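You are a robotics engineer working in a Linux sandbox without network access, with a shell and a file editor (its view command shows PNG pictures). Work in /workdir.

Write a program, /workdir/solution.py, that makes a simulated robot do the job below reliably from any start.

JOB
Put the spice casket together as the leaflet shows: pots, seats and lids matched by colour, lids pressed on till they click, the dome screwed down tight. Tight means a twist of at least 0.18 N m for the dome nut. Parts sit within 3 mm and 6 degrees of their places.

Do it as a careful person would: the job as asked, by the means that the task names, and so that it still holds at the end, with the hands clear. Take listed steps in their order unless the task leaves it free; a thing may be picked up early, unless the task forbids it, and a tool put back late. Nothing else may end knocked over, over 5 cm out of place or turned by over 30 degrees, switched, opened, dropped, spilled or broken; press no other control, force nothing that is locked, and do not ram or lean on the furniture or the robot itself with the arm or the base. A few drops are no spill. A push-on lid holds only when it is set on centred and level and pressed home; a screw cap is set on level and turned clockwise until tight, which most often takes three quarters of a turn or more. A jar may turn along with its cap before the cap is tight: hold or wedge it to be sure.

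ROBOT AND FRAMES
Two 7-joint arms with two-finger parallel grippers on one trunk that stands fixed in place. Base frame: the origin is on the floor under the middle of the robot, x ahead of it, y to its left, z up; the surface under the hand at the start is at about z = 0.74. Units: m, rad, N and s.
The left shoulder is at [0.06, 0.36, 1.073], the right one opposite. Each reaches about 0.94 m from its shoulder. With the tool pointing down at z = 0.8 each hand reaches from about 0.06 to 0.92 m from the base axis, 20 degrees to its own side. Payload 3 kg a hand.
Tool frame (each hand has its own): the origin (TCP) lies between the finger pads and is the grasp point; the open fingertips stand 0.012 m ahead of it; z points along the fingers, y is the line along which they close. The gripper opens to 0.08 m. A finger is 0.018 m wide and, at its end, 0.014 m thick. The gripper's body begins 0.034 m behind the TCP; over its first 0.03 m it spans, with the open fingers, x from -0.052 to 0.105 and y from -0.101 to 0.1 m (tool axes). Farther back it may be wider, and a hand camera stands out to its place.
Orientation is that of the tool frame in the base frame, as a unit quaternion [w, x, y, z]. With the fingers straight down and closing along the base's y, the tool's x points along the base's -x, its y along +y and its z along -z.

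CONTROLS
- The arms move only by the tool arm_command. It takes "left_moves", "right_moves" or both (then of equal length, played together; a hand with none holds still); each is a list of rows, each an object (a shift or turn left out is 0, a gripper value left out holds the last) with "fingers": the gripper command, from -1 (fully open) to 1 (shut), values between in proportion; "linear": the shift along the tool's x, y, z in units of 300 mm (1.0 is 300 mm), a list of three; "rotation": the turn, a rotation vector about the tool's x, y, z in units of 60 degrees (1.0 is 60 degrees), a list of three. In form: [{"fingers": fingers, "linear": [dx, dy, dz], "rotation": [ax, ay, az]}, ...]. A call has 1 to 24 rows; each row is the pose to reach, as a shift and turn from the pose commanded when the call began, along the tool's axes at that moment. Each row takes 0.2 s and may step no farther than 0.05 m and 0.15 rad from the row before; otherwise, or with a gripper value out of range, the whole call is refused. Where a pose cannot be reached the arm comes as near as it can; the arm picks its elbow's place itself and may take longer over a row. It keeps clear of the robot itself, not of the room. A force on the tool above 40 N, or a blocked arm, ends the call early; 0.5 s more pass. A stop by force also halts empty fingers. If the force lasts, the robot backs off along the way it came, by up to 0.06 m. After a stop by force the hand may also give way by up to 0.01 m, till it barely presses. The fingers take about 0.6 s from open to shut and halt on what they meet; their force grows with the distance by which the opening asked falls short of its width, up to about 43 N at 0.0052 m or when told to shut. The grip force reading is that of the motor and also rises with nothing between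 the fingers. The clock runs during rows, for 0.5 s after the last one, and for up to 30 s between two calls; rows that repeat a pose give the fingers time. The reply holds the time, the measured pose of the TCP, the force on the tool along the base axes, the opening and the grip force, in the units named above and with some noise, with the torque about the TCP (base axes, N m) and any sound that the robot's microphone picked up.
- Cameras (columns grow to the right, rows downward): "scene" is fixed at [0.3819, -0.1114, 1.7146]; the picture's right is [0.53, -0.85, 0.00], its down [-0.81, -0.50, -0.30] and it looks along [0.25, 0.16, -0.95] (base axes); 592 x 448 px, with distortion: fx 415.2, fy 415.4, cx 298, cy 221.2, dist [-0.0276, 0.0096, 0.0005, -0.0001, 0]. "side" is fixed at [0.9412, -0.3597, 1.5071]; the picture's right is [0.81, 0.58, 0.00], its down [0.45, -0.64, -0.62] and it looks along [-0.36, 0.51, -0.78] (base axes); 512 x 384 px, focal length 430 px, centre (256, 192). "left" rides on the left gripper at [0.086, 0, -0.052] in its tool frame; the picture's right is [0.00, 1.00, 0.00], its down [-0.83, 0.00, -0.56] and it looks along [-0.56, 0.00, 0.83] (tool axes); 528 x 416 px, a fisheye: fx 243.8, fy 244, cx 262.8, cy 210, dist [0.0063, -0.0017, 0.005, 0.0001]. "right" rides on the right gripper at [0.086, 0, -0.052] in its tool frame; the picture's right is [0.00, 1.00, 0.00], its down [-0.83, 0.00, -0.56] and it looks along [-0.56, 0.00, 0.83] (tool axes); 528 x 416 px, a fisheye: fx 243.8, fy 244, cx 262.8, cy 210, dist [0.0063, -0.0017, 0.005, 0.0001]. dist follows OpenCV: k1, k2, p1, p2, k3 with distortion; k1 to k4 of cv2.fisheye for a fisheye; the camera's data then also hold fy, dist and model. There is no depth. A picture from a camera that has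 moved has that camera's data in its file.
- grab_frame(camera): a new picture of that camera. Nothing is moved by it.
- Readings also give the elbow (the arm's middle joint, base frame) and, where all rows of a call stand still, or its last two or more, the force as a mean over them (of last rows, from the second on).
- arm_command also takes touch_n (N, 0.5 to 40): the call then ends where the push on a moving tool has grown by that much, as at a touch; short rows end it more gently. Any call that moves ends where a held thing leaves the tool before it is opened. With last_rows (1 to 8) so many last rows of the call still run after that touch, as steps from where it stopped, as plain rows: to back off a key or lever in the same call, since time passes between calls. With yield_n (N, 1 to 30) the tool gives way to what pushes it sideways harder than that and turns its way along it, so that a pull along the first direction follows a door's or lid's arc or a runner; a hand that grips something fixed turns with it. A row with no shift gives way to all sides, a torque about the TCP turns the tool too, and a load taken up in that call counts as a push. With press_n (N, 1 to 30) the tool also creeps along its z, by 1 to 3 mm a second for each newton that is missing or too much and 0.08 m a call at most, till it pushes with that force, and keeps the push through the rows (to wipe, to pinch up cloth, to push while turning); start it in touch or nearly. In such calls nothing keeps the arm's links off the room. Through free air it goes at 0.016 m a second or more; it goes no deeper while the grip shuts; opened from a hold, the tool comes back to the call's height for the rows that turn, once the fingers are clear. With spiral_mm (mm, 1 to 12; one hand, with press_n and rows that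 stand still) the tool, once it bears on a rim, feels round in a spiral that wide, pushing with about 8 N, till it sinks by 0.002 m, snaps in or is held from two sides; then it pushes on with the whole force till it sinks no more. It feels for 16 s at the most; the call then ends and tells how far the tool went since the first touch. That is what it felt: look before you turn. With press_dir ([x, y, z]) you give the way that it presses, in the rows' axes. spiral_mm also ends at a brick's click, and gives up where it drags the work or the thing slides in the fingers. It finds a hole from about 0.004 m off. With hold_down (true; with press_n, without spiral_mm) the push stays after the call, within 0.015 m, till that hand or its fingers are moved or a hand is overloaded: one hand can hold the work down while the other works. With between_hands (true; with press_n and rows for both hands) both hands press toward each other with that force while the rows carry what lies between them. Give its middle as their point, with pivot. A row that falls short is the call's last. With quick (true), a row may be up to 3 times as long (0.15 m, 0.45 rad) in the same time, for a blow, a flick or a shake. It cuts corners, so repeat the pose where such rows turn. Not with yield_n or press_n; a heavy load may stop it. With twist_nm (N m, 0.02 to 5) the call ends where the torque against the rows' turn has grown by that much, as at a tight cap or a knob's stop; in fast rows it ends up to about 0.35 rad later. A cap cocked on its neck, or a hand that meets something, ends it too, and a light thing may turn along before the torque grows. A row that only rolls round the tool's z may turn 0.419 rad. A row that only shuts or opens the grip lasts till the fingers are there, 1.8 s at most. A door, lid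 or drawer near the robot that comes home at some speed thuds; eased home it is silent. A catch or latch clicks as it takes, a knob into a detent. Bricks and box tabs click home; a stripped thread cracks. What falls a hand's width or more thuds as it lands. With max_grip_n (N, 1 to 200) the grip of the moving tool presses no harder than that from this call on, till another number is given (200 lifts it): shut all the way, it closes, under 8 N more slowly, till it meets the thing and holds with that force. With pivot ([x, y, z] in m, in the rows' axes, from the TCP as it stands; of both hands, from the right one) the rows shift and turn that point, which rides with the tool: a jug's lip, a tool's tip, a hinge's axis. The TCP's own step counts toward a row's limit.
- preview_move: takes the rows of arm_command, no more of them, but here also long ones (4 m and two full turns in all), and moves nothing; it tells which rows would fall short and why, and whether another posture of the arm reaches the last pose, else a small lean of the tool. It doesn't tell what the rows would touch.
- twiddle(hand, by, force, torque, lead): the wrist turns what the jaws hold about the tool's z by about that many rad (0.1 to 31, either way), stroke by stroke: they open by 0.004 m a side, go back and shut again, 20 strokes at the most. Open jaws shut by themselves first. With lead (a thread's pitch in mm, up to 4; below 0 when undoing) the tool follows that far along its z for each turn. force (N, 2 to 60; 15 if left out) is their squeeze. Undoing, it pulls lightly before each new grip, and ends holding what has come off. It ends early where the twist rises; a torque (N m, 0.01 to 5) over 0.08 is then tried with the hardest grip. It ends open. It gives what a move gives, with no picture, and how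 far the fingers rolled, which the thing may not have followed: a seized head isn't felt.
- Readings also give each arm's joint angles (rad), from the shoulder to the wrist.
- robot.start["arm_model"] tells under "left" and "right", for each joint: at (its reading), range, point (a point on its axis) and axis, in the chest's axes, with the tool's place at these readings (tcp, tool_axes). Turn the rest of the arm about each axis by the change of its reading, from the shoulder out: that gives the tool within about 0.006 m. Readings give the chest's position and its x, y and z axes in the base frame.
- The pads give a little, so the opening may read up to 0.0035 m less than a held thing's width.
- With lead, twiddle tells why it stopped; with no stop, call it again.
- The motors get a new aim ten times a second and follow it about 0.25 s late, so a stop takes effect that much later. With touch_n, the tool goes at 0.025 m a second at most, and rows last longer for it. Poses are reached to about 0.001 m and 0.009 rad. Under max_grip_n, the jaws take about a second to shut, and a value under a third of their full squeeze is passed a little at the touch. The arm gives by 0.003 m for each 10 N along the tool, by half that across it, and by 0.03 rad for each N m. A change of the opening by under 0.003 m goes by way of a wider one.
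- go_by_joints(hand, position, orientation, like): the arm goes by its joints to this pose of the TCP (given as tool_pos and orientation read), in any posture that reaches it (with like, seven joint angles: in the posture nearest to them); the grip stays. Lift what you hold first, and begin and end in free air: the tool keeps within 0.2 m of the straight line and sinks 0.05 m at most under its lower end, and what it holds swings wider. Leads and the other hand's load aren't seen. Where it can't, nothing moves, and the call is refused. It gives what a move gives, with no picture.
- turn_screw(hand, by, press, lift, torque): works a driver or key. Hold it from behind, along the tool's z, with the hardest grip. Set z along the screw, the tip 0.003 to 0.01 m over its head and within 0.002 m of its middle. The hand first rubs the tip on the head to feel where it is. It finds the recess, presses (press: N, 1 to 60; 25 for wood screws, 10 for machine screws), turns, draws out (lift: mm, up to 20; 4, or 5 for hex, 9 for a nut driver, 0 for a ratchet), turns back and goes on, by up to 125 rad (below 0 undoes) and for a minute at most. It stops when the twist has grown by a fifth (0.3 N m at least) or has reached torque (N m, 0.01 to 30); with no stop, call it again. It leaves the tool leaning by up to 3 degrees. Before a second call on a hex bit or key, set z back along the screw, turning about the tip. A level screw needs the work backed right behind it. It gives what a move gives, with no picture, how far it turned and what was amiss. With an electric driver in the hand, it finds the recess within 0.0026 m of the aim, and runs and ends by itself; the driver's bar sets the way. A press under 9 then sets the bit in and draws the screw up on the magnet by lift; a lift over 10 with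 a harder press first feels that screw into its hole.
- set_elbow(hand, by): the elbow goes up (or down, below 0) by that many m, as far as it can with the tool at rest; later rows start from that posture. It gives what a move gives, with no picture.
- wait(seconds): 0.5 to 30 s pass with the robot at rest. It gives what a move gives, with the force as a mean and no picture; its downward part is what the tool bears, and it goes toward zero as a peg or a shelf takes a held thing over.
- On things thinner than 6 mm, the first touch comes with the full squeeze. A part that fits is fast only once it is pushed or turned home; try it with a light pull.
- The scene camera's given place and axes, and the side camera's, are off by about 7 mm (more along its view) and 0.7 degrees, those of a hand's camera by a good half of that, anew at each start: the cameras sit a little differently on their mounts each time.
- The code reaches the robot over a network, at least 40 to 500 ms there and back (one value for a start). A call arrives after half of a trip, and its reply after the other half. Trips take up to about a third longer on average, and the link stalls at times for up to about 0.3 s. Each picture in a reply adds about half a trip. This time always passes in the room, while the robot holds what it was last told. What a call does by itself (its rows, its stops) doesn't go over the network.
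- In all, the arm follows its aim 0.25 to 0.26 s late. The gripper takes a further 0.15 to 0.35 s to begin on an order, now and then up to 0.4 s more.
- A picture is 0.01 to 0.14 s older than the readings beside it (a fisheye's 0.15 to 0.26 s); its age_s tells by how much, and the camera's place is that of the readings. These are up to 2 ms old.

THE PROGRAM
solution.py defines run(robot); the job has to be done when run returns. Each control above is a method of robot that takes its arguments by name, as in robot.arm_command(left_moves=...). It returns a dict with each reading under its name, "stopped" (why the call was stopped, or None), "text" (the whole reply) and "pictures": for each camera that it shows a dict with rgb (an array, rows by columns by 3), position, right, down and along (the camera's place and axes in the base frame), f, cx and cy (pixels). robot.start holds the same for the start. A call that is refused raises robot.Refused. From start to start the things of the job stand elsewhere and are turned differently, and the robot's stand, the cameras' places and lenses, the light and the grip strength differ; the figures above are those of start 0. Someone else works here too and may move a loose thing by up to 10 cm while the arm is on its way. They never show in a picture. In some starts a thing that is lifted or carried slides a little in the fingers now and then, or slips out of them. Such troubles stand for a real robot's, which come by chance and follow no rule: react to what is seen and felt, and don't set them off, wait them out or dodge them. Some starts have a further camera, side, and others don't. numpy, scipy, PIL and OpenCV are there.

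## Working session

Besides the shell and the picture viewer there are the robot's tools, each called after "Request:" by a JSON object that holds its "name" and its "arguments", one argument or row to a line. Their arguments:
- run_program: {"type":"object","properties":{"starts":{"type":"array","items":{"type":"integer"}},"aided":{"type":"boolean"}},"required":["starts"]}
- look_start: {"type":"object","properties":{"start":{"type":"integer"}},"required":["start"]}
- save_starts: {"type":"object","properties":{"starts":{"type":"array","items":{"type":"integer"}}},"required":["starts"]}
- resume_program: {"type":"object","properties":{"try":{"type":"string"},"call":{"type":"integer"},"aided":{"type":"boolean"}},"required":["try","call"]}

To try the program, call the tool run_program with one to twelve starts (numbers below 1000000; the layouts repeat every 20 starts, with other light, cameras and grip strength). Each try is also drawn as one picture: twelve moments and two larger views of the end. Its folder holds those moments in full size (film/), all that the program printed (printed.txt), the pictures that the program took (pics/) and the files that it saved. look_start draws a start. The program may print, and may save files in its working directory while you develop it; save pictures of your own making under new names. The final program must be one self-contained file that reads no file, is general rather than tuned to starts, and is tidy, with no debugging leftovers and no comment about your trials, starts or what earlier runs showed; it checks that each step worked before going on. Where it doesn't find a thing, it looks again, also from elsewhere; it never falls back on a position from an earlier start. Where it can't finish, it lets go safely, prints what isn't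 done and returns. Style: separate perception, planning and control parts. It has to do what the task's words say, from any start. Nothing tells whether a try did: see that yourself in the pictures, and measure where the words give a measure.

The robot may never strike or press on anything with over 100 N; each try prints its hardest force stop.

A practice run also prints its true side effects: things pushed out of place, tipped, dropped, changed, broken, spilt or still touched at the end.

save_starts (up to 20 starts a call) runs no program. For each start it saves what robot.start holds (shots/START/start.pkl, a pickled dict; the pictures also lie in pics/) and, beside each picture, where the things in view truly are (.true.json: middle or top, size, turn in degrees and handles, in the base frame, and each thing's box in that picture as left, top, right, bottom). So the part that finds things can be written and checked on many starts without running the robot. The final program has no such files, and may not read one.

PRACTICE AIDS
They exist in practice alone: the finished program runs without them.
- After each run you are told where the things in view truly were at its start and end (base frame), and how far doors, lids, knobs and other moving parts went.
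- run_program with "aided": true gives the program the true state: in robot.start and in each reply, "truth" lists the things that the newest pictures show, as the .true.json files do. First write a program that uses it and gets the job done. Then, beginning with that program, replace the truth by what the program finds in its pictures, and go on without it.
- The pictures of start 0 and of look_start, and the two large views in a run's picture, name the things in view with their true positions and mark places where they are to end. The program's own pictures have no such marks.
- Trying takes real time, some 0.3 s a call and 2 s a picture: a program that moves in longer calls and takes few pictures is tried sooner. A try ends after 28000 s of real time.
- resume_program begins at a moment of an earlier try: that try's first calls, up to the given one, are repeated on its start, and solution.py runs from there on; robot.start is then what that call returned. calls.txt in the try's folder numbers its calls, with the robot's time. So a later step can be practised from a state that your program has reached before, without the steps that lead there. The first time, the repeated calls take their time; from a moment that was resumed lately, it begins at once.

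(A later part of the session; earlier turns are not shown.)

```bash
cd /workdir; cat src/b_sef.py src/b_seg.py
```

```text
# ---------------------------------------------------------------- finding things

def votes(views, points):
    """How much the pictures agree that each point shows each material."""
    total, count = 0, 1e-3
    for view in views:
        pixels = view.project(points)
        weight = (view.shows(pixels) / ((points - view.place) ** 2).sum(-1))[..., None].astype(np.float32)
        total, count = total + weight * view.materials(pixels), count + weight
    return total / count


@dataclass
class Board:
    centre: np.ndarray
    axes: np.ndarray
    half: np.ndarray

    def depth(self, points):
        """How far inside the board's edge the points lie, seen from above; below 0 outside."""
        return (self.half - np.abs((points - self.centre) @ self.axes)[..., :2]).min(-1)

    def floor(self, points):
        return TABLE + BOARD_THICKNESS * (self.depth(points) > 0)

    def on_floor(self, points):
        return points + UP * (self.floor(points) - points[..., 2])[..., None]

    def surroundings(self, margin, step):
        """A grid of points on the board and on the table round it."""
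        return self.on_floor(self.centre + level_grid(-self.half - margin, self.half + margin, step) @ self.axes.T)


def find_board(views):
    grid = level_grid((0.25, -0.7), (1.1, 0.8), 0.003) + UP * (TABLE + BOARD_THICKNESS)
    blue = ndimage.binary_opening(votes(views, grid)[..., BOARD] > 0.4, iterations=3)
    patches, count = ndimage.label(blue)
    sizes = np.bincount(patches.ravel(), minlength=2)[1:]
    if sizes.max() * 0.003 ** 2 < 0.05:
        return None
    centre, size, degrees = cv2.minAreaRect(grid[patches == sizes.argmax() + 1][:, :2].astype(np.float32))
    return Board(np.r_[centre, TABLE], turn(UP * np.radians(degrees)), np.array(size) / 2 + BOARD_RIM)


def signs_of(thing):
    """What gives a thing away from afar: (material, its height, how widely it is spread)."""
    if thing.kind == "dome" or thing.covered:
        return [(BRASS, 0.080 + DOME_HOME * thing.covered, 0.009), (GREY, 0.040, 0.040)]
    if thing.kind == "dish":
        return [(material, 0.010, 0.040) for material in [BRASS, *COLOURS.values()]]
    materials = [BRASS] if thing.kind == "nut" else [BRASS, COLOURS[thing.colour]]
    return [(material, thing.height / 2, 0.6 * thing.radius) for material in materials]


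def likely_spots(thing, views, others, board, count):
    step = 0.005
    grid = board.surroundings(0.22, step)
    shares = {height: votes(views, grid + UP * height) for _, height, _ in signs_of(thing)}
    vacant = np.ones(grid.shape[:2], bool)
    for other in others:
        vacant &= np.linalg.norm((grid - other.middle)[..., :2], axis=-1) > other.radius + 0.004
    score = np.prod([ndimage.gaussian_filter(shares[height][..., material] * vacant, spread / step)
                     for material, height, spread in signs_of(thing)], 0)
    bare = votes(views, grid)[..., [WOOD, BOARD]].sum(-1)
    score *= (0.02 + ndimage.gaussian_filter(np.where(vacant, bare, 0.5), 1.5 * thing.radius / step)) ** 2
    peaks = vacant & (score == ndimage.maximum_filter(score, 7)) & (score > 0.03 * score.max())
    return grid[peaks][np.argsort(-score[peaks])[:count]]


def spots_in_dish(thing, views, dish, count):
    """Places in and over the dish where the thing's paint shows and nothing known accounts for it."""
    step, paint = 0.005, COLOURS[thing.colour]
    grid = dish.foot + level_grid((-0.09, -0.09), (0.091, 0.091), step)[:, :, None] + np.outer(np.arange(2, 17), UP * step)
    total, seen = 0, 1
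    for view in views:
        pixels, sight = view.project(grid), grid - view.place
        depth, material = (a.reshape(grid.shape[:3]) for a in cast([dish], view.place, unit(sight).reshape(-1, 3)))
        telling = view.shows(pixels) & (depth > np.linalg.norm(sight, axis=-1)) & (material != paint)
        total, seen = total + telling * view.materials(pixels)[..., paint], seen + telling
    score = ndimage.gaussian_filter((total / seen) ** 2, 0.4 * thing.radius / step, mode="constant")
    peaks = (score == ndimage.maximum_filter(score, 5)) & (score > 0.1 * score.max())
    return grid[peaks][np.argsort(-score[peaks])[:count]]


def likeness(thing, view, others, shifts):
    """How well the picture shows the thing's patches of material, for each of these shifts of it."""
    points, material = patches(thing, view, others)
    pixels = view.project(points + shifts[:, None])
    maps, shown = view.materials(pixels), view.shows(pixels)
    own = [m for m in np.unique(material) if m >= 0]
    beside = 1 - (maps[..., own].max(-1, initial=0) + maps[..., COLOURS.get(thing.colour, BRASS)]) / 2
    value = np.where(material < 0, beside, maps[:, np.arange(len(material)), material])
    return sum(((value * shown)[:, material == m].sum(1) + 0.6) / (shown[:, material == m].sum(1) + 2)
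               for m in np.unique(material)) / max(len(np.unique(material)), 1) + np.zeros(len(shifts))


def tilted(degrees):
    """Attitudes that lean by each of these angles, in ten directions where that makes a difference."""
    return [turn(heading(way) * np.radians(tilt))
            for tilt in degrees for way in (np.arange(0, 2 * np.pi, np.pi / 5) if tilt % 180 else [0.0])]


def attitudes(thing, toppled):
    """The ways in which a thing may stand or lie on the floor."""
    if thing.kind == "dish" and not thing.covered:
        return [turn(UP * yaw) for yaw in np.arange(0, 2 * np.pi, np.pi / 8)]
    if not toppled or thing.kind == "dish":
        return [np.eye(3)]
    return tilted({"dome": (0, 20), "pot": (0, 30, 90, 180), "lid": (0, 30, 135), "nut": (0, 30, 90)}[thing.kind])


def best_views(thing, views, count):
    """The nearest pictures that show the thing."""
    points = thing.surface(thing.radius)
    worth = [view.shows(view.project(points)).mean() ** 2 / np.linalg.norm(view.place - thing.middle) for view in views]
    return [views[i] for i in np.argsort(worth)[::-1][:count]]


def best_matches(guesses, shifts, views, others, count):
    """Shift each guess to where it looks likeliest, and fit the best few. The matches may be poor."""
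    scored = []
    for guess in guesses:
        score = np.mean([likeness(guess, view, others, shifts) for view in best_views(guess, views, 4)], 0)
        scored.append((score.max(), guess.at(guess.foot + shifts[score.argmax()])))
    return [fit(guess, best_views(guess, views, 6), others, searches=(7, 7, 4, 2.5, 2.5))
            for _, guess in sorted(scored, key=lambda pair: -pair[0])[:count]]


def search_floor(thing, views, others, board, toppled):
    """Look for the thing all over the board and round it."""
    reach = min(thing.radius, 0.024)
    shifts = level_grid((-reach, -reach), (reach + 1e-6, reach + 1e-6), reach / 6).reshape(-1, 3)
    spots = likely_spots(thing, views, others, board, 2 if thing.kind == "dish" else 5)
    guesses = [thing.centred(spot, axes) for spot in spots for axes in attitudes(thing, toppled)]
    guesses = [guess.at(guess.foot + UP * (guess.middle - guess.surface(0.02))[:, 2].max()) for guess in guesses]
    return best_matches(guesses, shifts, views, others, 4 if toppled else 2)


def search_dish(thing, views, others, dish):
    """Look for a pot or a lid that has fallen into the dish."""
    shifts = (level_grid((-0.015, -0.015), (0.016, 0.016), 0.005)[:, :, None] + np.outer(np.arange(-2, 3), UP * 0.005))
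    guesses = [thing.centred(spot, axes) for spot in spots_in_dish(thing, views, dish, 2)
               for axes in tilted((0, 30, 60, 90) if thing.kind == "pot" else (0, 30, 60, 90, 130))]
    return best_matches(guesses, shifts.reshape(-1, 3), views, others, 6)


def find_clutter(views, things, board):
    """Points on whatever else stands about: the space through which no picture shows the floor."""
    step = 0.007
    grid = board.surroundings(0.26, step)
    sights = []
    for view in views:
        bare = cv2.blur(view.maps[..., WOOD] + view.maps[..., BOARD], (3, 3)) > 130
        free_to = np.where(bare, 9, 0).astype(np.float32)
        for thing in things:
            cover = np.zeros(bare.shape, np.uint8)
            cv2.fillConvexPoly(cover, cv2.convexHull(view.project(thing.surface(0.01)).round().astype(np.int32)), 1)
            behind = np.linalg.norm(thing.middle - view.place) + np.hypot(thing.radius, thing.height / 2) + 0.005
            free_to = np.maximum(free_to, cv2.dilate(cover, np.ones((7, 7), np.uint8)) * np.float32(behind))
        sights.append(free_to * view.open)
    heights = np.arange(0.012, 0.11, step)
    solid = np.zeros((*grid.shape[:2], len(heights)), bool)
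    standing = np.ones(grid.shape[:2], bool)
    for k, height in enumerate(heights):
        points = grid[standing] + UP * height
        seen_through = sum(view.pick(free_to, view.project(points)) > np.linalg.norm(points - view.place, axis=1)
                           for view, free_to in zip(views, sights))
        standing[standing] = seen_through < 2
        solid[..., k] = standing
    skin = solid & ~ndimage.binary_erosion(np.pad(solid, ((1, 1), (1, 1), (1, 0)), "edge"))[1:-1, 1:-1, 1:]
    i, j, k = np.nonzero(skin)
    return grid[i, j] + UP * heights[k, None]


# ---------------------------------------------------------------- what is where

FOUND = 0.5     # the support from which a fit counts as a sighting
SURE = 0.65     # the support from which no better match is looked for


def right_way_round(pot, views):
    """A pot has the same outline from both ends; only at the open one does a rim stand out from the inside."""
    rings = np.multiply.outer([0.0155, 0.0165, 0.0195, 0.0205], heading(np.arange(0, 2 * np.pi, np.pi / 24)))
    evidence = 0
    for view in views:
        sight = view.place - pot.middle
        facing = unit(sight) @ pot.axis
        pixels = view.project(pot.point(rings + UP * pot.height * (facing > 0)))
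        shown = view.shows(pixels).all(0)
        if abs(facing) > 0.4 and np.linalg.norm(sight) < 0.3 and shown.mean() > 0.5:
            level = np.log(view.along(view.rgb, pixels).mean(-1) + 10)[:, shown]
            contrast = np.median(np.abs(level[2:].max(0) - level[:2].mean(0)))
            evidence += np.sign(facing) * np.clip(np.log(contrast / 0.075 + 1e-6), -1, 1)
    return pot if evidence >= 0 else pot.at(pot.point(UP * pot.height), pot.axes * [1, -1, -1])


def in_plain_view(thing, views, others):
    points = thing.surface(thing.radius / 2)
    for view in views:
        distance = np.linalg.norm(points - view.place, axis=1)
        unhidden = cast(others, view.place, unit(points - view.place))[0] > distance
        if distance.mean() < 0.3 and (unhidden & view.shows(view.project(points))).mean() > 0.8:
            return True
    return False


class Scene:
    """All that is known about the table."""

    def __init__(self, board):
        self.board = board
        self.loose = {}                     # the dish and the loose parts whose places are known
        self.last_dish = None               # the dish as last seen, even when it is missing
        self.fitted = []                    # the names of the parts that are in the casket
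        self.held = None                    # the part in the hand, as last seen
        self.clutter = np.zeros((0, 3))

    def home_of(self, name):
        dish = self.loose["dish"]
        return Thing(name, dish.point(home_offset(name)), dish.axes)

    def shape(self, name, without=None):
        """A loose thing where it was last seen; the dish comes with all that is fitted into it."""
        thing = copy.copy(self.loose.get(name) or Thing(name))
        if name == "dish":
            thing.pieces = pieces_of("dish", "") + [Thing(part).pieces[0].shifted(home_offset(part))
                                                    for part in self.fitted if part != without]
            thing.covered = "dome" in self.fitted
        return thing

    def others(self, name):
        known = [self.shape(other, without=name) for other in self.loose if other != name]
        return known + ([self.held] if self.held and self.held.name != name else [])

    def missing(self):
        return [name for name in PARTS if name not in [*self.loose, *self.fitted, self.held and self.held.name]]

    def due(self):
        """The parts that are left of the first step that is not done."""
        return next(filter(None, ([name for name in step if name not in self.fitted] for step in STEPS)), [])

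    def over_dish(self, thing):
        """Whether a part lies in or on the dish."""
        dish = self.loose.get("dish")
        return bool(dish) and thing.kind != "dish" and np.hypot(*(thing.middle - dish.foot)[:2]) < dish.radius

    def at_home(self, thing):
        """Whether a part sits in its place in the casket, though perhaps not yet pressed or screwed home."""
        if not self.over_dish(thing):
            return False
        offset = thing.foot - self.home_of(thing.name).foot
        return thing.tilt < 0.1 and np.hypot(*offset[:2]) < 0.0028 and offset[2] < 0.004 + 0.006 * (thing.kind == "nut")

    def measure(self, thing, views):
        """Fit the thing afresh; it is taken to stand level, or in its place, unless the pictures say otherwise."""
        others = self.others(thing.name)
        lying = tilted([90]) if thing.kind == "nut" else []     # the nut is almost a ball
        starts = [thing] + [thing.centred(thing.middle, axes) for axes in lying]
        free = max((fit(start, views, others) for start in starts), key=lambda match: match.support)
        start = free if free.support > FOUND else thing
        if self.over_dish(start):
            level = self.regard_fitted(thing.name, views)
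        else:
            floor = TABLE + BOARD_THICKNESS * (self.board.depth(start.middle) > -thing.radius / 2)
            level = fit(start.upright([*start.middle[:2], floor]), views, others, STANDING)
        margin = 0.15 if lying else 0.1 if free.tilt < 0.3 else 0.03
        best = level if level.support > free.support - margin else free
        return right_way_round(best, views) if thing.kind == "pot" else best

    def observe(self, views, closely=None):
        """Check each known thing in new pictures, measure the one named `closely`, and look for the missing."""
        self.last_dish = self.loose.get("dish", self.last_dish)
        for name in list(self.loose):
            thing, others = self.shape(name), self.others(name)
            if name == closely:
                self.loose[name] = self.measure(thing, views)
                unmoved = apart(self.loose[name], thing) < 0.003
                gone = self.loose[name].support < (0.7 * FOUND if unmoved else FOUND)
            else:
                gone = (in_plain_view(thing, views, others)
                        and fit(thing, views, others, FREE / 5, searches=(6, 3, 2.5)).support < 0.6 * FOUND)
            if gone:
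                del self.loose[name]
        wanted = self.missing()
        for thorough in (False, True):
            for name in wanted:
                self._search(name, views[-1:] if closely else views, thorough)

    def _sunk(self, thing):
        """Whether a match reaches down into the table, the board or the dish, and so cannot be true."""
        points = thing.surface(0.01)
        floor = self.loose["dish"].foot[2] + SEAT_FLOOR if self.over_dish(thing) else self.board.floor(points)
        return np.quantile(points[:, 2] - floor, 0.1) < -0.006

    def _search(self, name, views, thorough):
        """Look for a thing standing on the floor or, if thorough, in any attitude and in the dish as well."""
        thing, others = self.shape(name), self.others(name)
        so_far = thing.support if name in self.loose else 0
        if so_far > SURE:
            return
        matches = search_floor(thing, views, others, self.board, toppled=thorough)
        if thorough and "dish" in self.loose:
            if name in self.due():
                matches.append(self.regard_fitted(name, best_views(self.home_of(name), views, 4)))
            if thing.colour:
                matches += search_dish(thing, views, others, self.shape("dish"))
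        for match in sorted(matches, key=lambda match: -match.support):
            if match.support > max(FOUND, so_far + 0.1) and not self._sunk(match):
                if name == "dome" and self.last_dish and apart(match, self.last_dish) < match.radius:
                    self.loose.setdefault("dish", self.last_dish)      # it is hidden, not gone
                found = self.measure(match, best_views(match, views, 6))
                if found.support > 0.9 * FOUND and not self._sunk(found):
                    self.loose[name] = found
                    beside = np.linalg.norm((self.clutter - found.middle)[:, :2], axis=1) > found.radius + 0.005
                    self.clutter = self.clutter[beside]
                    return

    def unfit(self, name):
        """Count a part of the casket as loose again, where it is."""
        self.fitted.remove(name)
        self.loose[name] = self.home_of(name)

    def regard_grip(self, view, grip):
        """The grip as a picture shows it. The part can have slid or swung; changes of a millimetre are noise."""
        pose, others = view.tool_pose, self.others(grip.name)
        held = pose.carrying(grip)
        seen = fit(held, [view], others, IN_HAND, pose.axes, (12, 7, 4, 2.5, 2.5))
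        change = np.linalg.norm(seen.point([[0, 0, 0], UP * seen.height]) - held.point([[0, 0, 0], UP * held.height]), axis=1)
        share = ramp(change.max(), 0.0015, 0.0035) * (seen.support > 0.6 * FOUND)
        self.held = seen.at(held.foot + share * (seen.foot - held.foot), turn(share * rotvec(seen.axes @ held.axes.T)) @ held.axes)
        return pose.grip_on(self.held)

    def regard_fitted(self, name, views):
        """A part of the casket as the pictures show it, starting from where it belongs."""
        home, heights = self.home_of(name), [0.0]
        if name == "nut":       # its outline is much like that of the dome's collar, but it hides the post's tip
            tip = self.loose["dish"].point(UP * POST_TOP)
            heights = [0.0, 0.004, 0.008] if votes(views, tip)[BRASS] > 0.5 else []
        found = [fit(home.at(home.foot + UP * height), views, self.others(name), IN_PLACE, searches=(4, 2.5, 2.5))
                 for height in heights]
        return max(found, key=lambda thing: thing.support, default=home)

    def in_place(self, name, views):
        seen = self.regard_fitted(name, views)
        return seen.support > 0.6 * FOUND and self.at_home(seen)

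    def obstacles(self, without=None):
        """Points on everything that the hand has to keep off."""
        edge = self.board.surroundings(0, 0.004).reshape(-1, 3)
        edge = edge[self.board.depth(edge) < 0.004] * [1, 1, 0] + UP * (TABLE + BOARD_THICKNESS)
        return np.vstack([self.clutter, edge] + [self.shape(name).surface() for name in self.loose if name != without])
```

```bash
cd /workdir; cat src/c_plan.py
```

```text
# ======================================================================================
# Planning
# ======================================================================================

@dataclass(frozen=True)
class Handling:
    """How one kind of part is held and put in. Heights count from its foot or from its place in the casket."""
    tip_levels: tuple       # how far down a standing part the fingertips go: as a rule, and where room is short
    width: float            # the part's width there
    rights_from: float      # the tilt from which it drops back onto its foot
    pitches: tuple = ()     # the angles between hand and part at which it can be put in
    lookout: tuple = ()     # where the dish lies in the tool's frame when the camera sees both it and the part
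    entry: float = 0        # the height at which a part that is off centre meets an edge
    bearing: float = 0      # the height at which a centred part first bears
    waist: float = 0        # where a toppled part is held across its whole width
    end_hold: float = 0     # how far from its axis a toppled part is held by its ends


HANDLING = {"pot": Handling((0.022, 0.028), 0.0437, 0.6, (-0.12, -0.25, 0.25, 0.35), (0.04, 0, 0.16), 0.007, 0, 0.022, 0.018),
            "lid": Handling((0.012, 0.015), 0.0132, 1.0, (0, -0.2, 0.2, 0.35), (0.04, 0, 0.15), 0.007, 0.002, 0.007),
            "nut": Handling((0.004, 0.0137), 0.0275, 0.4, (0,), (0.005, 0, 0.17), 0.011, 0.0078, 0.012, 0.005),
            "dome": Handling((0.075,), 0.0292, 0.3, (0,), (0.125, 0, 0.215), 0.029, 0),
            "dish": Handling((0.076,), 0.0078, 0.1)}
GRASP_PITCHES = (0, 0.12, -0.12, 0.2, -0.2, 0.25, -0.25, 0.35, -0.35, 0.55, -0.55)
MOST_PITCH = (-0.9, 0.5)    # of a hand near the floor: camera up, camera down
YAWS = np.arange(0, 2 * np.pi, np.pi / 24)
LEEWAY = 0.013              # how much wider than a part the fingers open
FLOOR_GAP = 0.04            # how high the hand travels over bare floor: a small part may have been put there
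HOVER = 0.055               # how far back from a grasp the hand stops to look
RELAY_COST = 4.0            # of putting a part down on the way and taking it up again
TOUCHING = 20.0             # the cost of a pose in which the hand may brush something


def turning(a, b):
    """The angle between the attitudes of two poses."""
    return np.arccos(np.clip(((a.axes * b.axes).sum((-1, -2)) - 1) / 2, -1, 1))


def near(a, b):
    return (turning(a, b) < 0.2) & (np.linalg.norm(a.place - b.place, axis=-1) < 0.025)


class Reach:
    """What one arm can get to, from its link lengths and from the poses that it has refused."""
    WRIST_BACK, WRIST_ASIDE, UPPER_ARM, FOREARM, FOREARM_KINK = 0.207, 0.088, 0.327, 0.393, 0.211
    MOST_STRETCH = 0.705

    def __init__(self, side, start):
        model = start["arm_model"][side]
        self.shoulder = start["chest position"] + np.array(model["point"][0]) @ np.array(start["chest axes"])
        self.least_bend, self.roll_range = model["range"][5][0], model["range"][6]
        self.sign = -1 if side == "left" else 1
        self.refused = []

    def posture(self, pose):
        """The distance from shoulder to wrist, the wrist's bend and the last joint's angle from its middle."""
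        z = pose.axes[..., 2]
        out = pose.place - self.WRIST_BACK * z - self.shoulder
        aside = unit(out - (out * z).sum(-1, keepdims=True) * z)
        wrist = out - self.WRIST_ASIDE * aside
        stretch = np.linalg.norm(wrist, axis=-1)
        cosine = (stretch ** 2 + self.FOREARM ** 2 - self.UPPER_ARM ** 2) / (2 * stretch * self.FOREARM)
        forearm = np.arcsin(wrist[..., 2] / stretch) - np.arccos(np.clip(cosine, -1, 1)) - self.FOREARM_KINK
        bend = forearm - np.arctan2(z[..., 2], (z * heading(bearing(wrist))).sum(-1))
        roll = self.sign * np.arctan2((aside * pose.axes[..., 1]).sum(-1), -(aside * pose.axes[..., 0]).sum(-1))
        return stretch, bend, wrap(roll - np.mean(self.roll_range))

    def strain(self, pose):
        """0 for an easy pose, a few for one near the arm's limits, infinite beyond them."""
        stretch, bend, roll = self.posture(pose)
        spare_roll = np.ptp(self.roll_range) / 2 - np.abs(roll)
        possible = (stretch < self.MOST_STRETCH) & (stretch > 0.2) & (bend > self.least_bend) & (spare_roll > -0.15)
        for refused in self.refused:
            possible &= ~near(pose, refused)
        strain = ramp(stretch, 0.66, self.MOST_STRETCH) ** 2 + ramp(bend, 0.25, -0.5) + 3 * ramp(spare_roll, 0.4, -0.15) ** 2
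        return np.where(possible, strain, np.inf)

    def within(self, pose):
        """The pose, drawn toward the shoulder until the arm reaches it."""
        while self.posture(pose)[0] > 0.68:
            pose = Pose(pose.place - 0.01 * heading(bearing(pose.place - self.shoulder)), pose.axes)
        return pose

    def twist(self, start, goal):
        """The turn about the tool's z from start to goal that keeps the last joint within its range."""
        rest = (swing(start.axes[:, 2], goal.axes[:, 2]) @ start.axes).T @ goal.axes
        shortest = np.arctan2(rest[1, 0], rest[0, 0])
        wanted = self.sign * (self.posture(goal)[2] - self.posture(start)[2])
        return shortest + 2 * np.pi * np.round((wanted - shortest) / (2 * np.pi))


def line(start, goal, twist=None, step=0.04, turn_step=0.12):
    """Poses along the straight way from start to goal, the start left out."""
    lean = swing(start.axes[:, 2], goal.axes[:, 2])
    if twist is None:
        twist = rotvec((lean @ start.axes).T @ goal.axes)[2]
    lean, way = rotvec(lean), goal.place - start.place
    count = int(np.ceil(max(np.linalg.norm(way) / step, np.hypot(twist, np.linalg.norm(lean)) / turn_step, 1)))
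    return [Pose(start.place + share * way, turn(share * lean) @ start.axes @ turn(share * twist * UP))
            for share in np.arange(1, count + 1) / count]


def box_points(box, step=0.012):
    """A lattice of points that fills a box."""
    sides = [np.linspace(low, high, 2 + int((high - low) / step)) for low, high in zip(*box)]
    return np.stack(np.meshgrid(*sides), -1).reshape(-1, 3)


def gaps(pose, boxes, points, board):
    """How far each box stays from the nearest of the points (0.02 at most), and from the floor."""
    low, high = boxes[:, 0, :, None].astype(np.float32), boxes[:, 1, :, None].astype(np.float32)
    local = (pose.axes.T @ points.T - (pose.place @ pose.axes)[:, None]).astype(np.float32)
    local = local.compress(((local > low.min(0) - 0.02) & (local < high.max(0) + 0.02)).all(0), axis=1)
    beside = np.maximum(low - local, local - high).max(1).min(1, initial=0.02)
    corners = np.stack([boxes[:, corner, (0, 1, 2)] for corner in np.ndindex(2, 2, 2)]) @ pose.axes.T + pose.place
    return beside, (corners[..., 2] - board.floor(corners)).min()


def risk(beside, above):
    return 2 * np.exp(-beside / 0.003).sum() + TOUCHING * (beside.min() < 0.002) if above > 0.0015 else np.inf


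def around(thing, points):
    """Those of the points that a hand at this thing can come near."""
    return points[np.linalg.norm(points - thing.middle, axis=1) < 0.25]


def top_grip(name, pitch, shallow=False):
    """The grip that results from taking a standing part at this pitch."""
    thing = Thing(name)
    handling = HANDLING[thing.kind]
    thing.span = handling.width
    height = handling.tip_levels[-1 if shallow else 0] + 0.012 * np.cos(pitch) + 0.009 * abs(np.sin(pitch))
    return Pose(UP * height, hand_axes(0.0, pitch)).grip_on(thing)


def waist_grip(name, pitch):
    """The grip across a part's whole width, with the hand at any angle to its axis."""
    thing = Thing(name)
    thing.span = 2 * thing.radius
    return Pose(UP * HANDLING[thing.kind].waist, hand_axes(0.0, pitch)).shifted([0, 0, -0.005]).grip_on(thing)


def end_grips(name):
    """The grips on both ends of a part that lies on its side, good only for taking it elsewhere."""
    thing = Thing(name)
    thing.span = thing.height
    beside = HANDLING[thing.kind].end_hold * np.array([-1.0, 0, 0])
    return [Pose(thing.middle + beside, turn([0, -np.pi / 2, 0]) @ hand_axes(yaw, 0)).grip_on(thing)
            for yaw in (-np.pi / 2, np.pi / 2)]


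def pitch_of(grip):
    """The hand's pitch at which the held part is upright."""
    return np.arctan2(-grip.axis[0], 1e-6 - grip.axis[2])


def righting_cost(grip, pitch):
    """The cost of letting the part go with the hand at this pitch, which may leave it tilted or toppled."""
    tilt = angle_between(hand_axes(0.0, pitch) @ grip.axis, UP)
    return 3 * tilt + RELAY_COST * (tilt > HANDLING[grip.kind].rights_from)


def moved_with(pose, old, new):
    """The pose, carried along by the least motion that takes a thing from old to new."""
    turned = pose.turned(swing(old.axis, new.axis), old.middle)
    return Pose(turned.place + new.middle - old.middle, turned.axes)


def poses_holding(grip, thing, yaws=YAWS):
    """The tool's poses that bring the gripped part to where `thing` is, turned by each of the yaws."""
    axes = thing.axes @ turn(np.multiply.outer(yaws, UP)) @ grip.axes.T
    return Pose(thing.foot - axes @ grip.foot, axes)


def hover_of(pose):
    return pose.shifted([0, 0, -HOVER])


def lookout_of(pose, kind, dish):
    return Pose(dish.foot - pose.axes @ HANDLING[kind].lookout, pose.axes)


@dataclass
class Choice:
    cost: float = np.inf
    side: str = None
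    pose: Pose = None
    grip: Thing = None
    direct: bool = False        # whether the part can go into the casket without being put down


class Planner:
    """Chooses arms, grasps, resting places and ways from what the scene holds."""

    def __init__(self, scene, reaches):
        self.scene, self.reaches = scene, reaches

    def _best(self, poses, stopover, opening, points, extra=0, limit=np.inf):
        """For each arm, the cheapest pose under the limit; it also has to reach the stopover that goes with it."""
        lean = np.arccos(np.clip(-poses.axes[:, 2, 2], -1, 1))
        base = extra + np.where(lean < 1, lean, np.inf)
        boxes, risks, best = np.r_[finger_boxes(opening), BODY_BOXES], {}, {}
        for side, reach in self.reaches.items():
            cost = base + np.maximum(reach.strain(poses), reach.strain(stopover))
            best[side] = Choice(side=side)
            for i in np.argsort(cost):
                if cost[i] >= min(best[side].cost, limit):
                    break
                pose = Pose(poses.place[i], poses.axes[i])
                if i not in risks:
                    risks[i] = risk(*gaps(pose, boxes, points, self.scene.board))
                if cost[i] + risks[i] < best[side].cost:
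                    best[side] = Choice(cost[i] + risks[i], side, pose)
        return best

    def placings(self, grip, points=None, extra=0, near=None):
        """For each arm, the best pose for putting a part into the casket with this grip."""
        home = self.scene.home_of(grip.name)
        poses = poses_holding(grip, home)
        if near:
            extra = extra + 0.3 * np.sqrt(turning(poses, near))
        points = around(home, self.scene.obstacles(without=grip.name) if points is None else points)
        lookouts = lookout_of(poses, grip.kind, self.scene.loose["dish"])
        return self._best(poses, lookouts, grip.span + LEEWAY, points, extra)

    def grasp(self, thing, active_side, spot=None):
        """The best way to take a thing, with an eye to how it then gets into the casket or to the given spot."""
        name, points, handling = thing.name, self.scene.obstacles(without=thing.name), HANDLING[thing.kind]
        pitches = handling.pitches if name in self.scene.due() else ()
        placings = {pitch: self.placings(top_grip(name, pitch), points, abs(pitch)) for pitch in pitches}
        relay = RELAY_COST + min((c.cost for by_side in placings.values() for c in by_side.values()), default=0)
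        grips = [(top_grip(name, pitch), placings.get(pitch), 0) for pitch in GRASP_PITCHES]
        grips += [(top_grip(name, pitch, shallow=True), None, 2) for pitch in GRASP_PITCHES]
        if handling.waist and thing.tilt > 0.5:
            grips += [(waist_grip(name, pitch), None, 0) for pitch in np.arange(-3.1, 3.2, 0.1)]
            grips += [(grip, None, 0) for grip in end_grips(name) if handling.end_hold]
        points, best = around(thing, points), Choice()
        for grip, placing, weakness in grips:
            poses = poses_holding(grip, thing)
            stopover = poses_holding(grip, spot) if spot else hover_of(poses)
            detour = relay + weakness + righting_cost(grip, np.clip(pitch_of(grip), *MOST_PITCH))
            onward = {side: min(placing[side].cost if placing else np.inf, detour) for side in self.reaches}
            limit = best.cost - min(onward.values())
            for side, take in self._best(poses, stopover, grip.span + LEEWAY, points, limit=limit).items():
                cost = take.cost + onward[side] + 0.3 * (side != active_side)
                if cost < best.cost and take.cost < TOUCHING:
                    best = Choice(cost, side, take.pose, grip, onward[side] < detour)
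        return best

    def clearing(self, names, active_side):
        """The grasp on the nearest small part that may be what keeps the hand from one of these."""
        scene = self.scene
        movable = [thing for thing in scene.loose.values() if thing.radius < 0.03 and thing.name not in names]
        movable += [scene.home_of(pot) for pot, lid in zip(POTS, LIDS) if pot in scene.fitted and lid not in scene.fitted]

        def distance(thing):
            return min(apart(thing, scene.loose[name]) for name in names)

        choices = (self.grasp(thing, active_side) for thing in sorted(movable, key=distance) if distance(thing) < 0.085)
        return next((choice for choice in choices if choice.pose), Choice())

    def _floor_spots(self, thing, margin, step):
        """Level spots for the thing on or near the board, and how far each is from everything else."""
        board = self.scene.board
        spots = board.surroundings(0.10, step).reshape(-1, 3)
        depth = board.depth(spots)
        spots = spots[(depth > margin) | (depth < -thing.radius - 0.003)]
        points = self.scene.obstacles(without=thing.name)
        points = points[points[:, 2] > TABLE + BOARD_THICKNESS + 0.001]
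        return spots, cKDTree(points[:, :2]).query(spots[:, :2])[0] - thing.radius

    def resting_place(self, side, grip, now):
        """Where this arm can let go of the part it holds, upright if possible and easy to take on to the casket."""
        spots, room = self._floor_spots(grip, grip.radius + 0.012, 0.01)
        beside_edge = np.minimum(np.abs(self.scene.board.depth(spots)) - grip.radius, 0.03)
        taker = side
        if "dish" in self.scene.loose:
            usual = top_grip(grip.name, HANDLING[grip.kind].pitches[0])
            taker = min(self.placings(usual).values(), key=lambda choice: choice.cost).side
        own, takers = (self.reaches[s].posture(Pose(spots + UP * 0.03, hand_axes(0.0, 0)))[0] for s in (side, taker))
        cost = (4 * ramp(room, 0.09, 0) ** 2 + ramp(beside_edge, 0.03, 0) + 1.5 * np.linalg.norm(spots - now.place, axis=1)
                + ramp(own, 0.66, 0.76) + 8 * ramp(takers, 0.65, 0.72) + np.where(room < 0.012, np.inf, 0))
        pitches = np.clip(pitch_of(grip), *MOST_PITCH) * np.linspace(1, 0.5, 6)
        axes = np.concatenate([hand_axes(YAWS, pitch) for pitch in pitches])
        extra = np.repeat([righting_cost(grip, pitch) for pitch in pitches], len(YAWS))
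        underside = axes @ grip.middle * [1, 1, 0] + UP * (axes[:, 2] @ grip.surface(0.005).T).min(1)[:, None]
        points, best = self.scene.obstacles(), Choice()
        for i in np.argsort(cost)[:80:8]:
            poses = Pose(spots[i] - underside, axes)
            choice = self._best(poses, poses.raised(HOVER), grip.span + LEEWAY, around(grip.at(spots[i]), points),
                                extra + cost[i] + 0.1 * turning(poses, now), best.cost)[side]
            best = min(best, choice, key=lambda c: c.cost)
        return best

    def _served(self, dish, clearance):
        """Whether an arm gets to all seats of a dish standing here, with room for the hand at the empty ones."""
        rim = Pose(dish.foot + UP * 0.04 + SEAT_CIRCLE * heading(YAWS), hand_axes(0.0, 0))
        if not any(reach.posture(rim)[0].max() < reach.MOST_STRETCH - 0.005 for reach in self.reaches.values()):
            return False
        for pot in set(POTS) - set(self.scene.fitted):
            grip = top_grip(pot, HANDLING["pot"].pitches[0])
            home = grip.at(dish.point(home_offset(pot)), dish.axes)
            pose, = poses_holding(grip, home, [SEAT_ANGLE[grip.colour]]).each()
            if gaps(pose, BODY_BOXES, self.scene.clutter, self.scene.board)[0].min() < clearance:
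                return False
        return True

    def dish_spot(self):
        """The nearest place where the dish stands level and firm and can be worked at."""
        dish = self.scene.loose["dish"]
        firm = dish.tilt < 0.03 and not -dish.radius / 2 < self.scene.board.depth(dish.foot) < 0.030
        if firm and self._served(dish, 0.003) or "dome" in self.scene.fitted:
            return dish
        spots, room = self._floor_spots(dish, 0.038, 0.004)
        spots = spots[room > 0.004]
        spots = spots[np.argsort(np.linalg.norm((spots - dish.foot)[:, :2], axis=1))]
        return next((moved for moved in map(dish.upright, spots) if self._served(moved, 0.012)), dish)

    def viewpoint(self, side, target, distance, unlike):
        """A pose from which this arm's camera looks at the target from another side than the poses in `unlike`."""
        axes = np.concatenate([hand_axes(YAWS, pitch) for pitch in (-0.3, 0, 0.3)])
        poses = Pose(target - axes @ (CAMERA_ALONG * distance + CAMERA_PLACE), axes)
        sights = unit([target - pose.shifted(CAMERA_PLACE).place for pose in unlike])
        apart = np.arccos(np.clip(axes @ CAMERA_ALONG @ sights.T, -1, 1)).min(1)
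        return self._best(poses, poses, FULL_OPENING, self.scene.obstacles(), 4 * np.abs(apart - 0.7))[side]

    def _skyline(self, points):
        """The height above which a point of the hand passes well clear of everything, at each of these places."""
        def cells(places):
            return tuple(np.moveaxis(np.clip((places[..., :2] + 1.5) / 0.005, 0, 599).astype(int), -1, 0))

        obstacles, tops = self.scene.obstacles(), np.zeros((600, 600))
        np.maximum.at(tops, cells(obstacles), obstacles[:, 2] + 0.012)
        return np.maximum(ndimage.maximum_filter(tops, 7)[cells(points)], self.scene.board.floor(points) + FLOOR_GAP)

    def way(self, side, start, goal, opening, grip=None):
        """The straight way, raised where it has to be. A part is carried slowly and no higher than need be."""
        step = 0.02 if grip else 0.035
        poses = [start] + line(start, goal, self.reaches[side].twist(start, goal), step)
        hand = np.vstack([box_points(box) for box in (*finger_boxes(opening), *BODY_BOXES)] + ([grip.surface()] if grip else []))
        points = np.array([pose.place + hand @ pose.axes.T for pose in poses])
        heights = np.array([pose.place[2] for pose in poses])
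        clear = heights + (self._skyline(points) - points[..., 2]).max(1)
        clear = np.maximum(clear, heights.min() if grip else heights)
        clear = np.minimum(np.maximum.accumulate(clear), np.maximum.accumulate(clear[::-1])[::-1])      # no dips
        rises = ndimage.maximum_filter1d(clear, 3) - heights
        corners = [start] + [pose.raised(rise) for pose, rise in zip(poses, rises)] + [goal]
        return [pose for a, b in zip(corners, corners[1:]) for pose in line(a, b, step=0.04, turn_step=0.13)]


PARK = (0.40, 0.50, 1.08)
OVERVIEWS = [(0.50, 0.15, 1.08, 0.0, -0.3), (0.45, 0.35, 1.12, 0.0, 0.0), (0.45, -0.05, 1.12, 0.0, 0.0)]
SURVEY = [(-0.04, -0.18, 0.20, 1.3, -0.55), (0.01, -0.04, 0.17, 0.75, 0.35), (-0.08, 0.17, 0.18, 0.7, -0.55),
          (-0.18, -0.08, 0.17, 0.35, 0.25), (-0.08, -0.02, 0.17, -0.7, -0.55), (-0.01, 0.20, 0.18, -1.8, 0.3),
          (-0.02, -0.06, 0.17, -1.9, 0.35), (0.0, 0.02, 0.24, -2.2, -0.5)]
SURVEY_ASIDE = {"left": 0.10, "right": -0.22}


def sided_pose(side, x, y, z, yaw=0.0, pitch=0.0):
    """A pose given for the left hand; the right hand gets its mirror image."""
    mirror = 1 if side == "left" else -1
    return Pose(np.array([x, mirror * y, z]), hand_axes(mirror * yaw, pitch))


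def survey_poses(side, reach, board):
    """Poses over this arm's end of the board that look at it from many sides."""
    centre = board.centre + [0, SURVEY_ASIDE[side], 0]
    poses = [sided_pose(side, *row) for row in SURVEY]
    return [reach.within(Pose(centre + pose.place, pose.axes)) for pose in poses]
```

```bash
cd /workdir; sed -n 1,300p src/d_act.py
```

```text
# ======================================================================================
# Control
# ======================================================================================

PATIENCE = 14       # tries in a row that may bring no progress


class Trouble(Exception):
    """A step did not go as planned."""


class OutOfReach(Trouble):
    """The arm cannot take the planned pose; nothing has moved."""


class Stuck(Trouble):
    """No next step was found."""


class Arm:
    """Moves one arm and reads its senses. All moves start from the measured pose."""

    def __init__(self, robot, readings, side):
        self.robot, self.readings, self.side = robot, readings, side
        self.reach = Reach(side, robot.start)
        self.calibration = None
        self.heard = ""

    def read(self, name):
        return np.array(self.readings[f"{self.side}_{name}"], float)

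    @property
    def rise(self):
        return self.calibration.rise if self.calibration else 0.0

    @property
    def pose(self):
        axes = Rotation.from_quat(np.roll(self.read("orientation"), -1)).as_matrix()
        return Pose(self.read("tool_pos") - UP * self.rise, axes)

    def _rows(self, poses, opening=None):
        place, axes = self.pose
        fingers = {} if opening is None else {"fingers": 1 - 2 * opening / FULL_OPENING}
        shifts = (np.array([pose.place for pose in poses]) - place) @ axes / 0.3
        turns = unwound(axes.T @ np.array([pose.axes for pose in poses])) / np.radians(60)
        return {f"{self.side}_moves": [{"linear": shift, "rotation": rotation, **fingers}
                                       for shift, rotation in zip(shifts.tolist(), turns.tolist())]}

    def _note(self, reply):
        self.readings.update(reply)
        self.heard += reply["text"].partition("heard")[2]
        return reply["stopped"]

    def send(self, poses, opening=None, **options):
        """Run up to 24 rows; gives the reason if they were stopped."""
        return self._note(self.robot.arm_command(**self._rows(poses, opening), **options))

    def can_follow(self, poses):
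        chosen = np.unique(np.linspace(0, len(poses) - 1, 24).round().astype(int))
        return "fall short" not in self.robot.preview_move(**self._rows([poses[i] for i in chosen]))["text"]

    def follow(self, poses, opening=None):
        for first in range(0, len(poses), 24):
            part = poses[first:first + 24]
            stopped = self.send(part, opening)
            if stopped:
                raise Trouble(f"the {self.side} arm was stopped: {stopped}")
            if np.linalg.norm(self.pose.place - part[-1].place) > 0.008:
                self.reach.refused.append(poses[-1])
                raise Trouble(f"the {self.side} arm fell short")

    def settle(self, goal, point=(0, 0, 0)):
        """Go straight to the goal and correct until this point of the tool is where it belongs."""
        for _ in range(3):
            self.follow(line(self.pose, goal, step=0.02) + [goal])
            miss = self.pose.shifted(point).place - goal.shifted(point).place
            if np.hypot(*miss[:2]) < 0.0007 and abs(miss[2]) < 0.0015 and turning(self.pose, goal) < 0.012:
                break

    def feel(self, shift, force, step=0.003):
        """Shift the tool slowly; tells whether it met something that pushed back with this force."""
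        pose = self.pose
        step = max(step, np.linalg.norm(shift) / 23.5)
        return bool(self.send(line(pose, Pose(pose.place + shift, pose.axes), step=step), touch_n=force))

    def seek(self, force):
        """Press down and feel round in a small spiral until the held part sinks in."""
        pose = self.pose
        self.send([pose] * 2, press_n=force, press_dir=(-UP @ pose.axes).tolist(), spiral_mm=4)

    def lift(self, height):
        self.follow(line(self.pose, self.pose.raised(height), step=0.02))

    def ease_off(self):
        """Take the arm's spring out of a downward push."""
        push = self.read("force")[2]
        if push > 2:
            self.send([self.pose.raised(0.0004 * (push - 1))])

    def open(self, opening):
        self.send([self.pose] * 2, opening)

    def shut(self):
        self.send([self.pose] * 2, 0.0, max_grip_n=200)

    def look(self):
        self._note(self.robot.wait(seconds=0.5))
        picture = self.robot.grab_frame(camera=self.side)["pictures"][self.side]
        view = View(picture, self.pose.raised(self.rise), float(self.read("width")))
        return view.develop(self.calibration) if self.calibration else view

    def spare_roll(self, way):
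        """How far the last joint lets the tool turn about its z: clockwise from above for way 1, else back."""
        low, high = self.reach.roll_range
        roll = self.read("joint angles")[6]
        return (high - roll if way * self.reach.sign > 0 else roll - low) - 0.3

    def roll(self, angle, step, pivot=None, **options):
        """Turn about the tool's z, by 24 steps at most; gives the reason if the turn was stopped."""
        pose = self.pose
        count = int(np.clip(np.ceil(abs(angle) / step), 1, 24))
        angles = np.sign(angle) * np.minimum(step * np.arange(1, count + 1), abs(angle))
        pivot = pose.place if pivot is None else pivot
        return self.send([pose.turned(turn(a * pose.axes[:, 2]), pivot) for a in angles], **options)

    def twiddle(self, angle, lead):
        """Turn a nut along its thread, stroke by stroke; gives the angle turned and the reason for a stop."""
        reply = self.robot.twiddle(hand=self.side, by=angle, force=20, torque=0.08, lead=np.sign(angle) * lead)
        return reply["fingers rolled"], self._note(reply)


class Assembler:
    """Does the job step by step, checks each step and tries again where one went wrong."""

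    def __init__(self, robot):
        readings = dict(robot.start)
        self.arms = {side: Arm(robot, readings, side) for side in ("left", "right")}
        self.arm = None         # the arm at work; the other one is parked
        self.grip = None        # the part that it holds
        self.taken_at = None    # the pose in which it took that part
        self.dish_spot = None   # where the dish is to stand
        self.clicked = set()    # the lids that were heard to click
        self.scene = self.planner = None
        self.refusal = robot.Refused

    # ------------------------------------------------------------ getting about

    def go(self, goal, opening=None, then=()):
        """Travel to the goal, if the arm can also do the poses that are to follow it."""
        arm = self.arm
        if self.planner:
            way = self.planner.way(arm.side, arm.pose, goal, max(opening or 0, arm.read("width")), self.grip)
        else:
            way = line(arm.pose, goal, arm.reach.twist(arm.pose, goal))
        if not arm.can_follow(way + list(then)):
            arm.reach.refused += [goal, *then]
            raise OutOfReach(f"the {arm.side} arm cannot get there")
        arm.follow(way, opening)

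    def visit(self, goal, opening=FULL_OPENING):
        """Take the empty hand to the goal; tells whether it is within reach."""
        try:
            self.go(goal, opening)
        except OutOfReach:
            return False
        return True

    def park(self):
        if self.arm:
            if not any(self.visit(sided_pose(self.arm.side, *PARK, yaw)) for yaw in (0, 1.5, -1.5)):
                raise Trouble(f"the {self.arm.side} arm finds no way back")
            self.arm = None

    def use(self, side):
        if self.arm is not self.arms[side]:
            self.park()
            self.arm = self.arms[side]

    # ------------------------------------------------------------ looking

    def views_from(self, poses):
        return (self.arm.look() for pose in poses if self.visit(pose))

    def survey(self):
        """Find the board, calibrate both hand cameras and find everything on the table."""
        self.use("right")
        self.use("left")
        board, overviews = None, []
        for view in self.views_from(sided_pose("left", *row) for row in OVERVIEWS):
            overviews.append(view.develop(Calibration(np.zeros(6), 0.0, board_colour([view]))))
            board = find_board(overviews)
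            if board:
                break
        else:
            raise Trouble("the work board is not to be seen")
        views = []
        for side, earlier in (("left", overviews), ("right", [])):
            self.use(side)
            own = earlier + list(self.views_from(survey_poses(side, self.arm.reach, board)))
            self.arm.calibration = calibrate(own)
            views += [view.develop(self.arm.calibration) for view in own]
        self.scene = Scene(find_board(views) or board)
        self.scene.observe(views)
        self.scene.clutter = find_clutter(views, self.scene.others(None), self.scene.board)
        self.planner = Planner(self.scene, {side: arm.reach for side, arm in self.arms.items()})

    def round_dish(self):
        """Poses from which the arm at work sees the dish from three more sides."""
        seen_from = [self.arm.pose]
        while len(seen_from) < 4 and "dish" in self.scene.loose:
            pose = self.planner.viewpoint(self.arm.side, self.scene.loose["dish"].point(UP * 0.04), 0.2, seen_from).pose
            if not pose:
                return
            seen_from.append(pose)
            yield pose

    def look_for(self, names):
        """Look round, with one hand and then the other, until the places of these things are known."""
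        first = self.arm.side if self.arm else "left"
        for side in sorted(self.arms, key=lambda side: side != first):
            if not set(names) & set(self.scene.missing()):
                return
            self.use(side)
            views = []
            for view in self.views_from(chain(self.round_dish(), survey_poses(side, self.arm.reach, self.scene.board))):
                views.append(view)
                if len(views) % 2 == 1 and len(views) > 1:
                    self.scene.observe(views)
                    if not set(names) & set(self.scene.missing()):
                        return
        raise Stuck("not found: " + ", ".join(set(names) & set(self.scene.missing())))

    def look_while_holding(self, closely=None):
        """Check the grip and the table in one picture."""
        view = self.arm.look()
        self.check_hold()
        self.grip = self.scene.regard_grip(view, self.grip)
        self.scene.observe([view], closely)
        return view

    # ------------------------------------------------------------ taking and putting down

    def holds(self, grip):
        return abs(self.arm.read("width") - grip.span) < 0.003

    def check_hold(self):
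        if not self.holds(self.grip):
            raise Trouble(f"the {self.grip.name} has slipped from the fingers")

    def take(self, choice):
        """Look at the part from close by and take it; tells whether it was still where it was expected."""
        name, scene, hover = choice.grip.name, self.scene, hover_of(choice.pose)
        expected = scene.loose[name]
        self.use(choice.side)
        arm = self.arm
        standing = expected.tilt < 0.03 and not scene.over_dish(expected) and expected.kind != "nut"
        aside = None if standing else self.planner.viewpoint(arm.side, expected.middle, 0.17, [hover]).pose
        views = list(self.views_from([aside] if aside else []))
        self.go(hover, choice.grip.span + LEEWAY, then=[choice.pose])
        scene.observe(views + [arm.look()], closely=name)
        thing = scene.loose.get(name)
        if not thing or not alike(thing, expected):
            return False

        goal = moved_with(choice.pose, expected, thing)
        arm.settle(goal.shifted([0, 0, -0.028]))
        if arm.feel(goal.place - arm.pose.place, 5, step=0.005):
            raise Trouble(f"the hand met something beside the {name}")
        arm.shut()
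        if not self.holds(choice.grip):
            raise Trouble(f"the fingers did not close on the {name}")
        seen, planned = arm.pose.grip_on(scene.loose.pop(name)), choice.grip
        foot = planned.foot + (seen.foot - planned.foot) * [1, 0, 1]      # the fingers have centred it
        self.grip = planned.at(foot, seen.axes if name == "dish" else planned.axes)
        scene.held, self.taken_at = arm.pose.carrying(self.grip), arm.pose
        return True

    def let_go(self):
        """Open the fingers and rise from the part; gives the part as it was left."""
        self.arm.ease_off()
        thing = self.arm.pose.carrying(self.grip)
        self.grip = self.scene.held = None
        self.arm.open(thing.span + LEEWAY)
        self.arm.lift(0.03)
        return thing

    def put_down(self, goal):
        """Lower the held part onto the board or the table, let go and see how it has come to rest."""
        arm, planned = self.arm, goal.carrying(self.grip)
        self.go(goal.raised(0.025), then=[goal])
        self.look_while_holding()
        goal = moved_with(goal, goal.carrying(self.grip), planned)
        arm.settle(goal.raised(0.012))
        touched = arm.feel(-UP * 0.026, 4)
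        self.check_hold()
        if not touched:
            arm.lift(0.02)
            raise Trouble(f"the {planned.name} did not come to stand")
```

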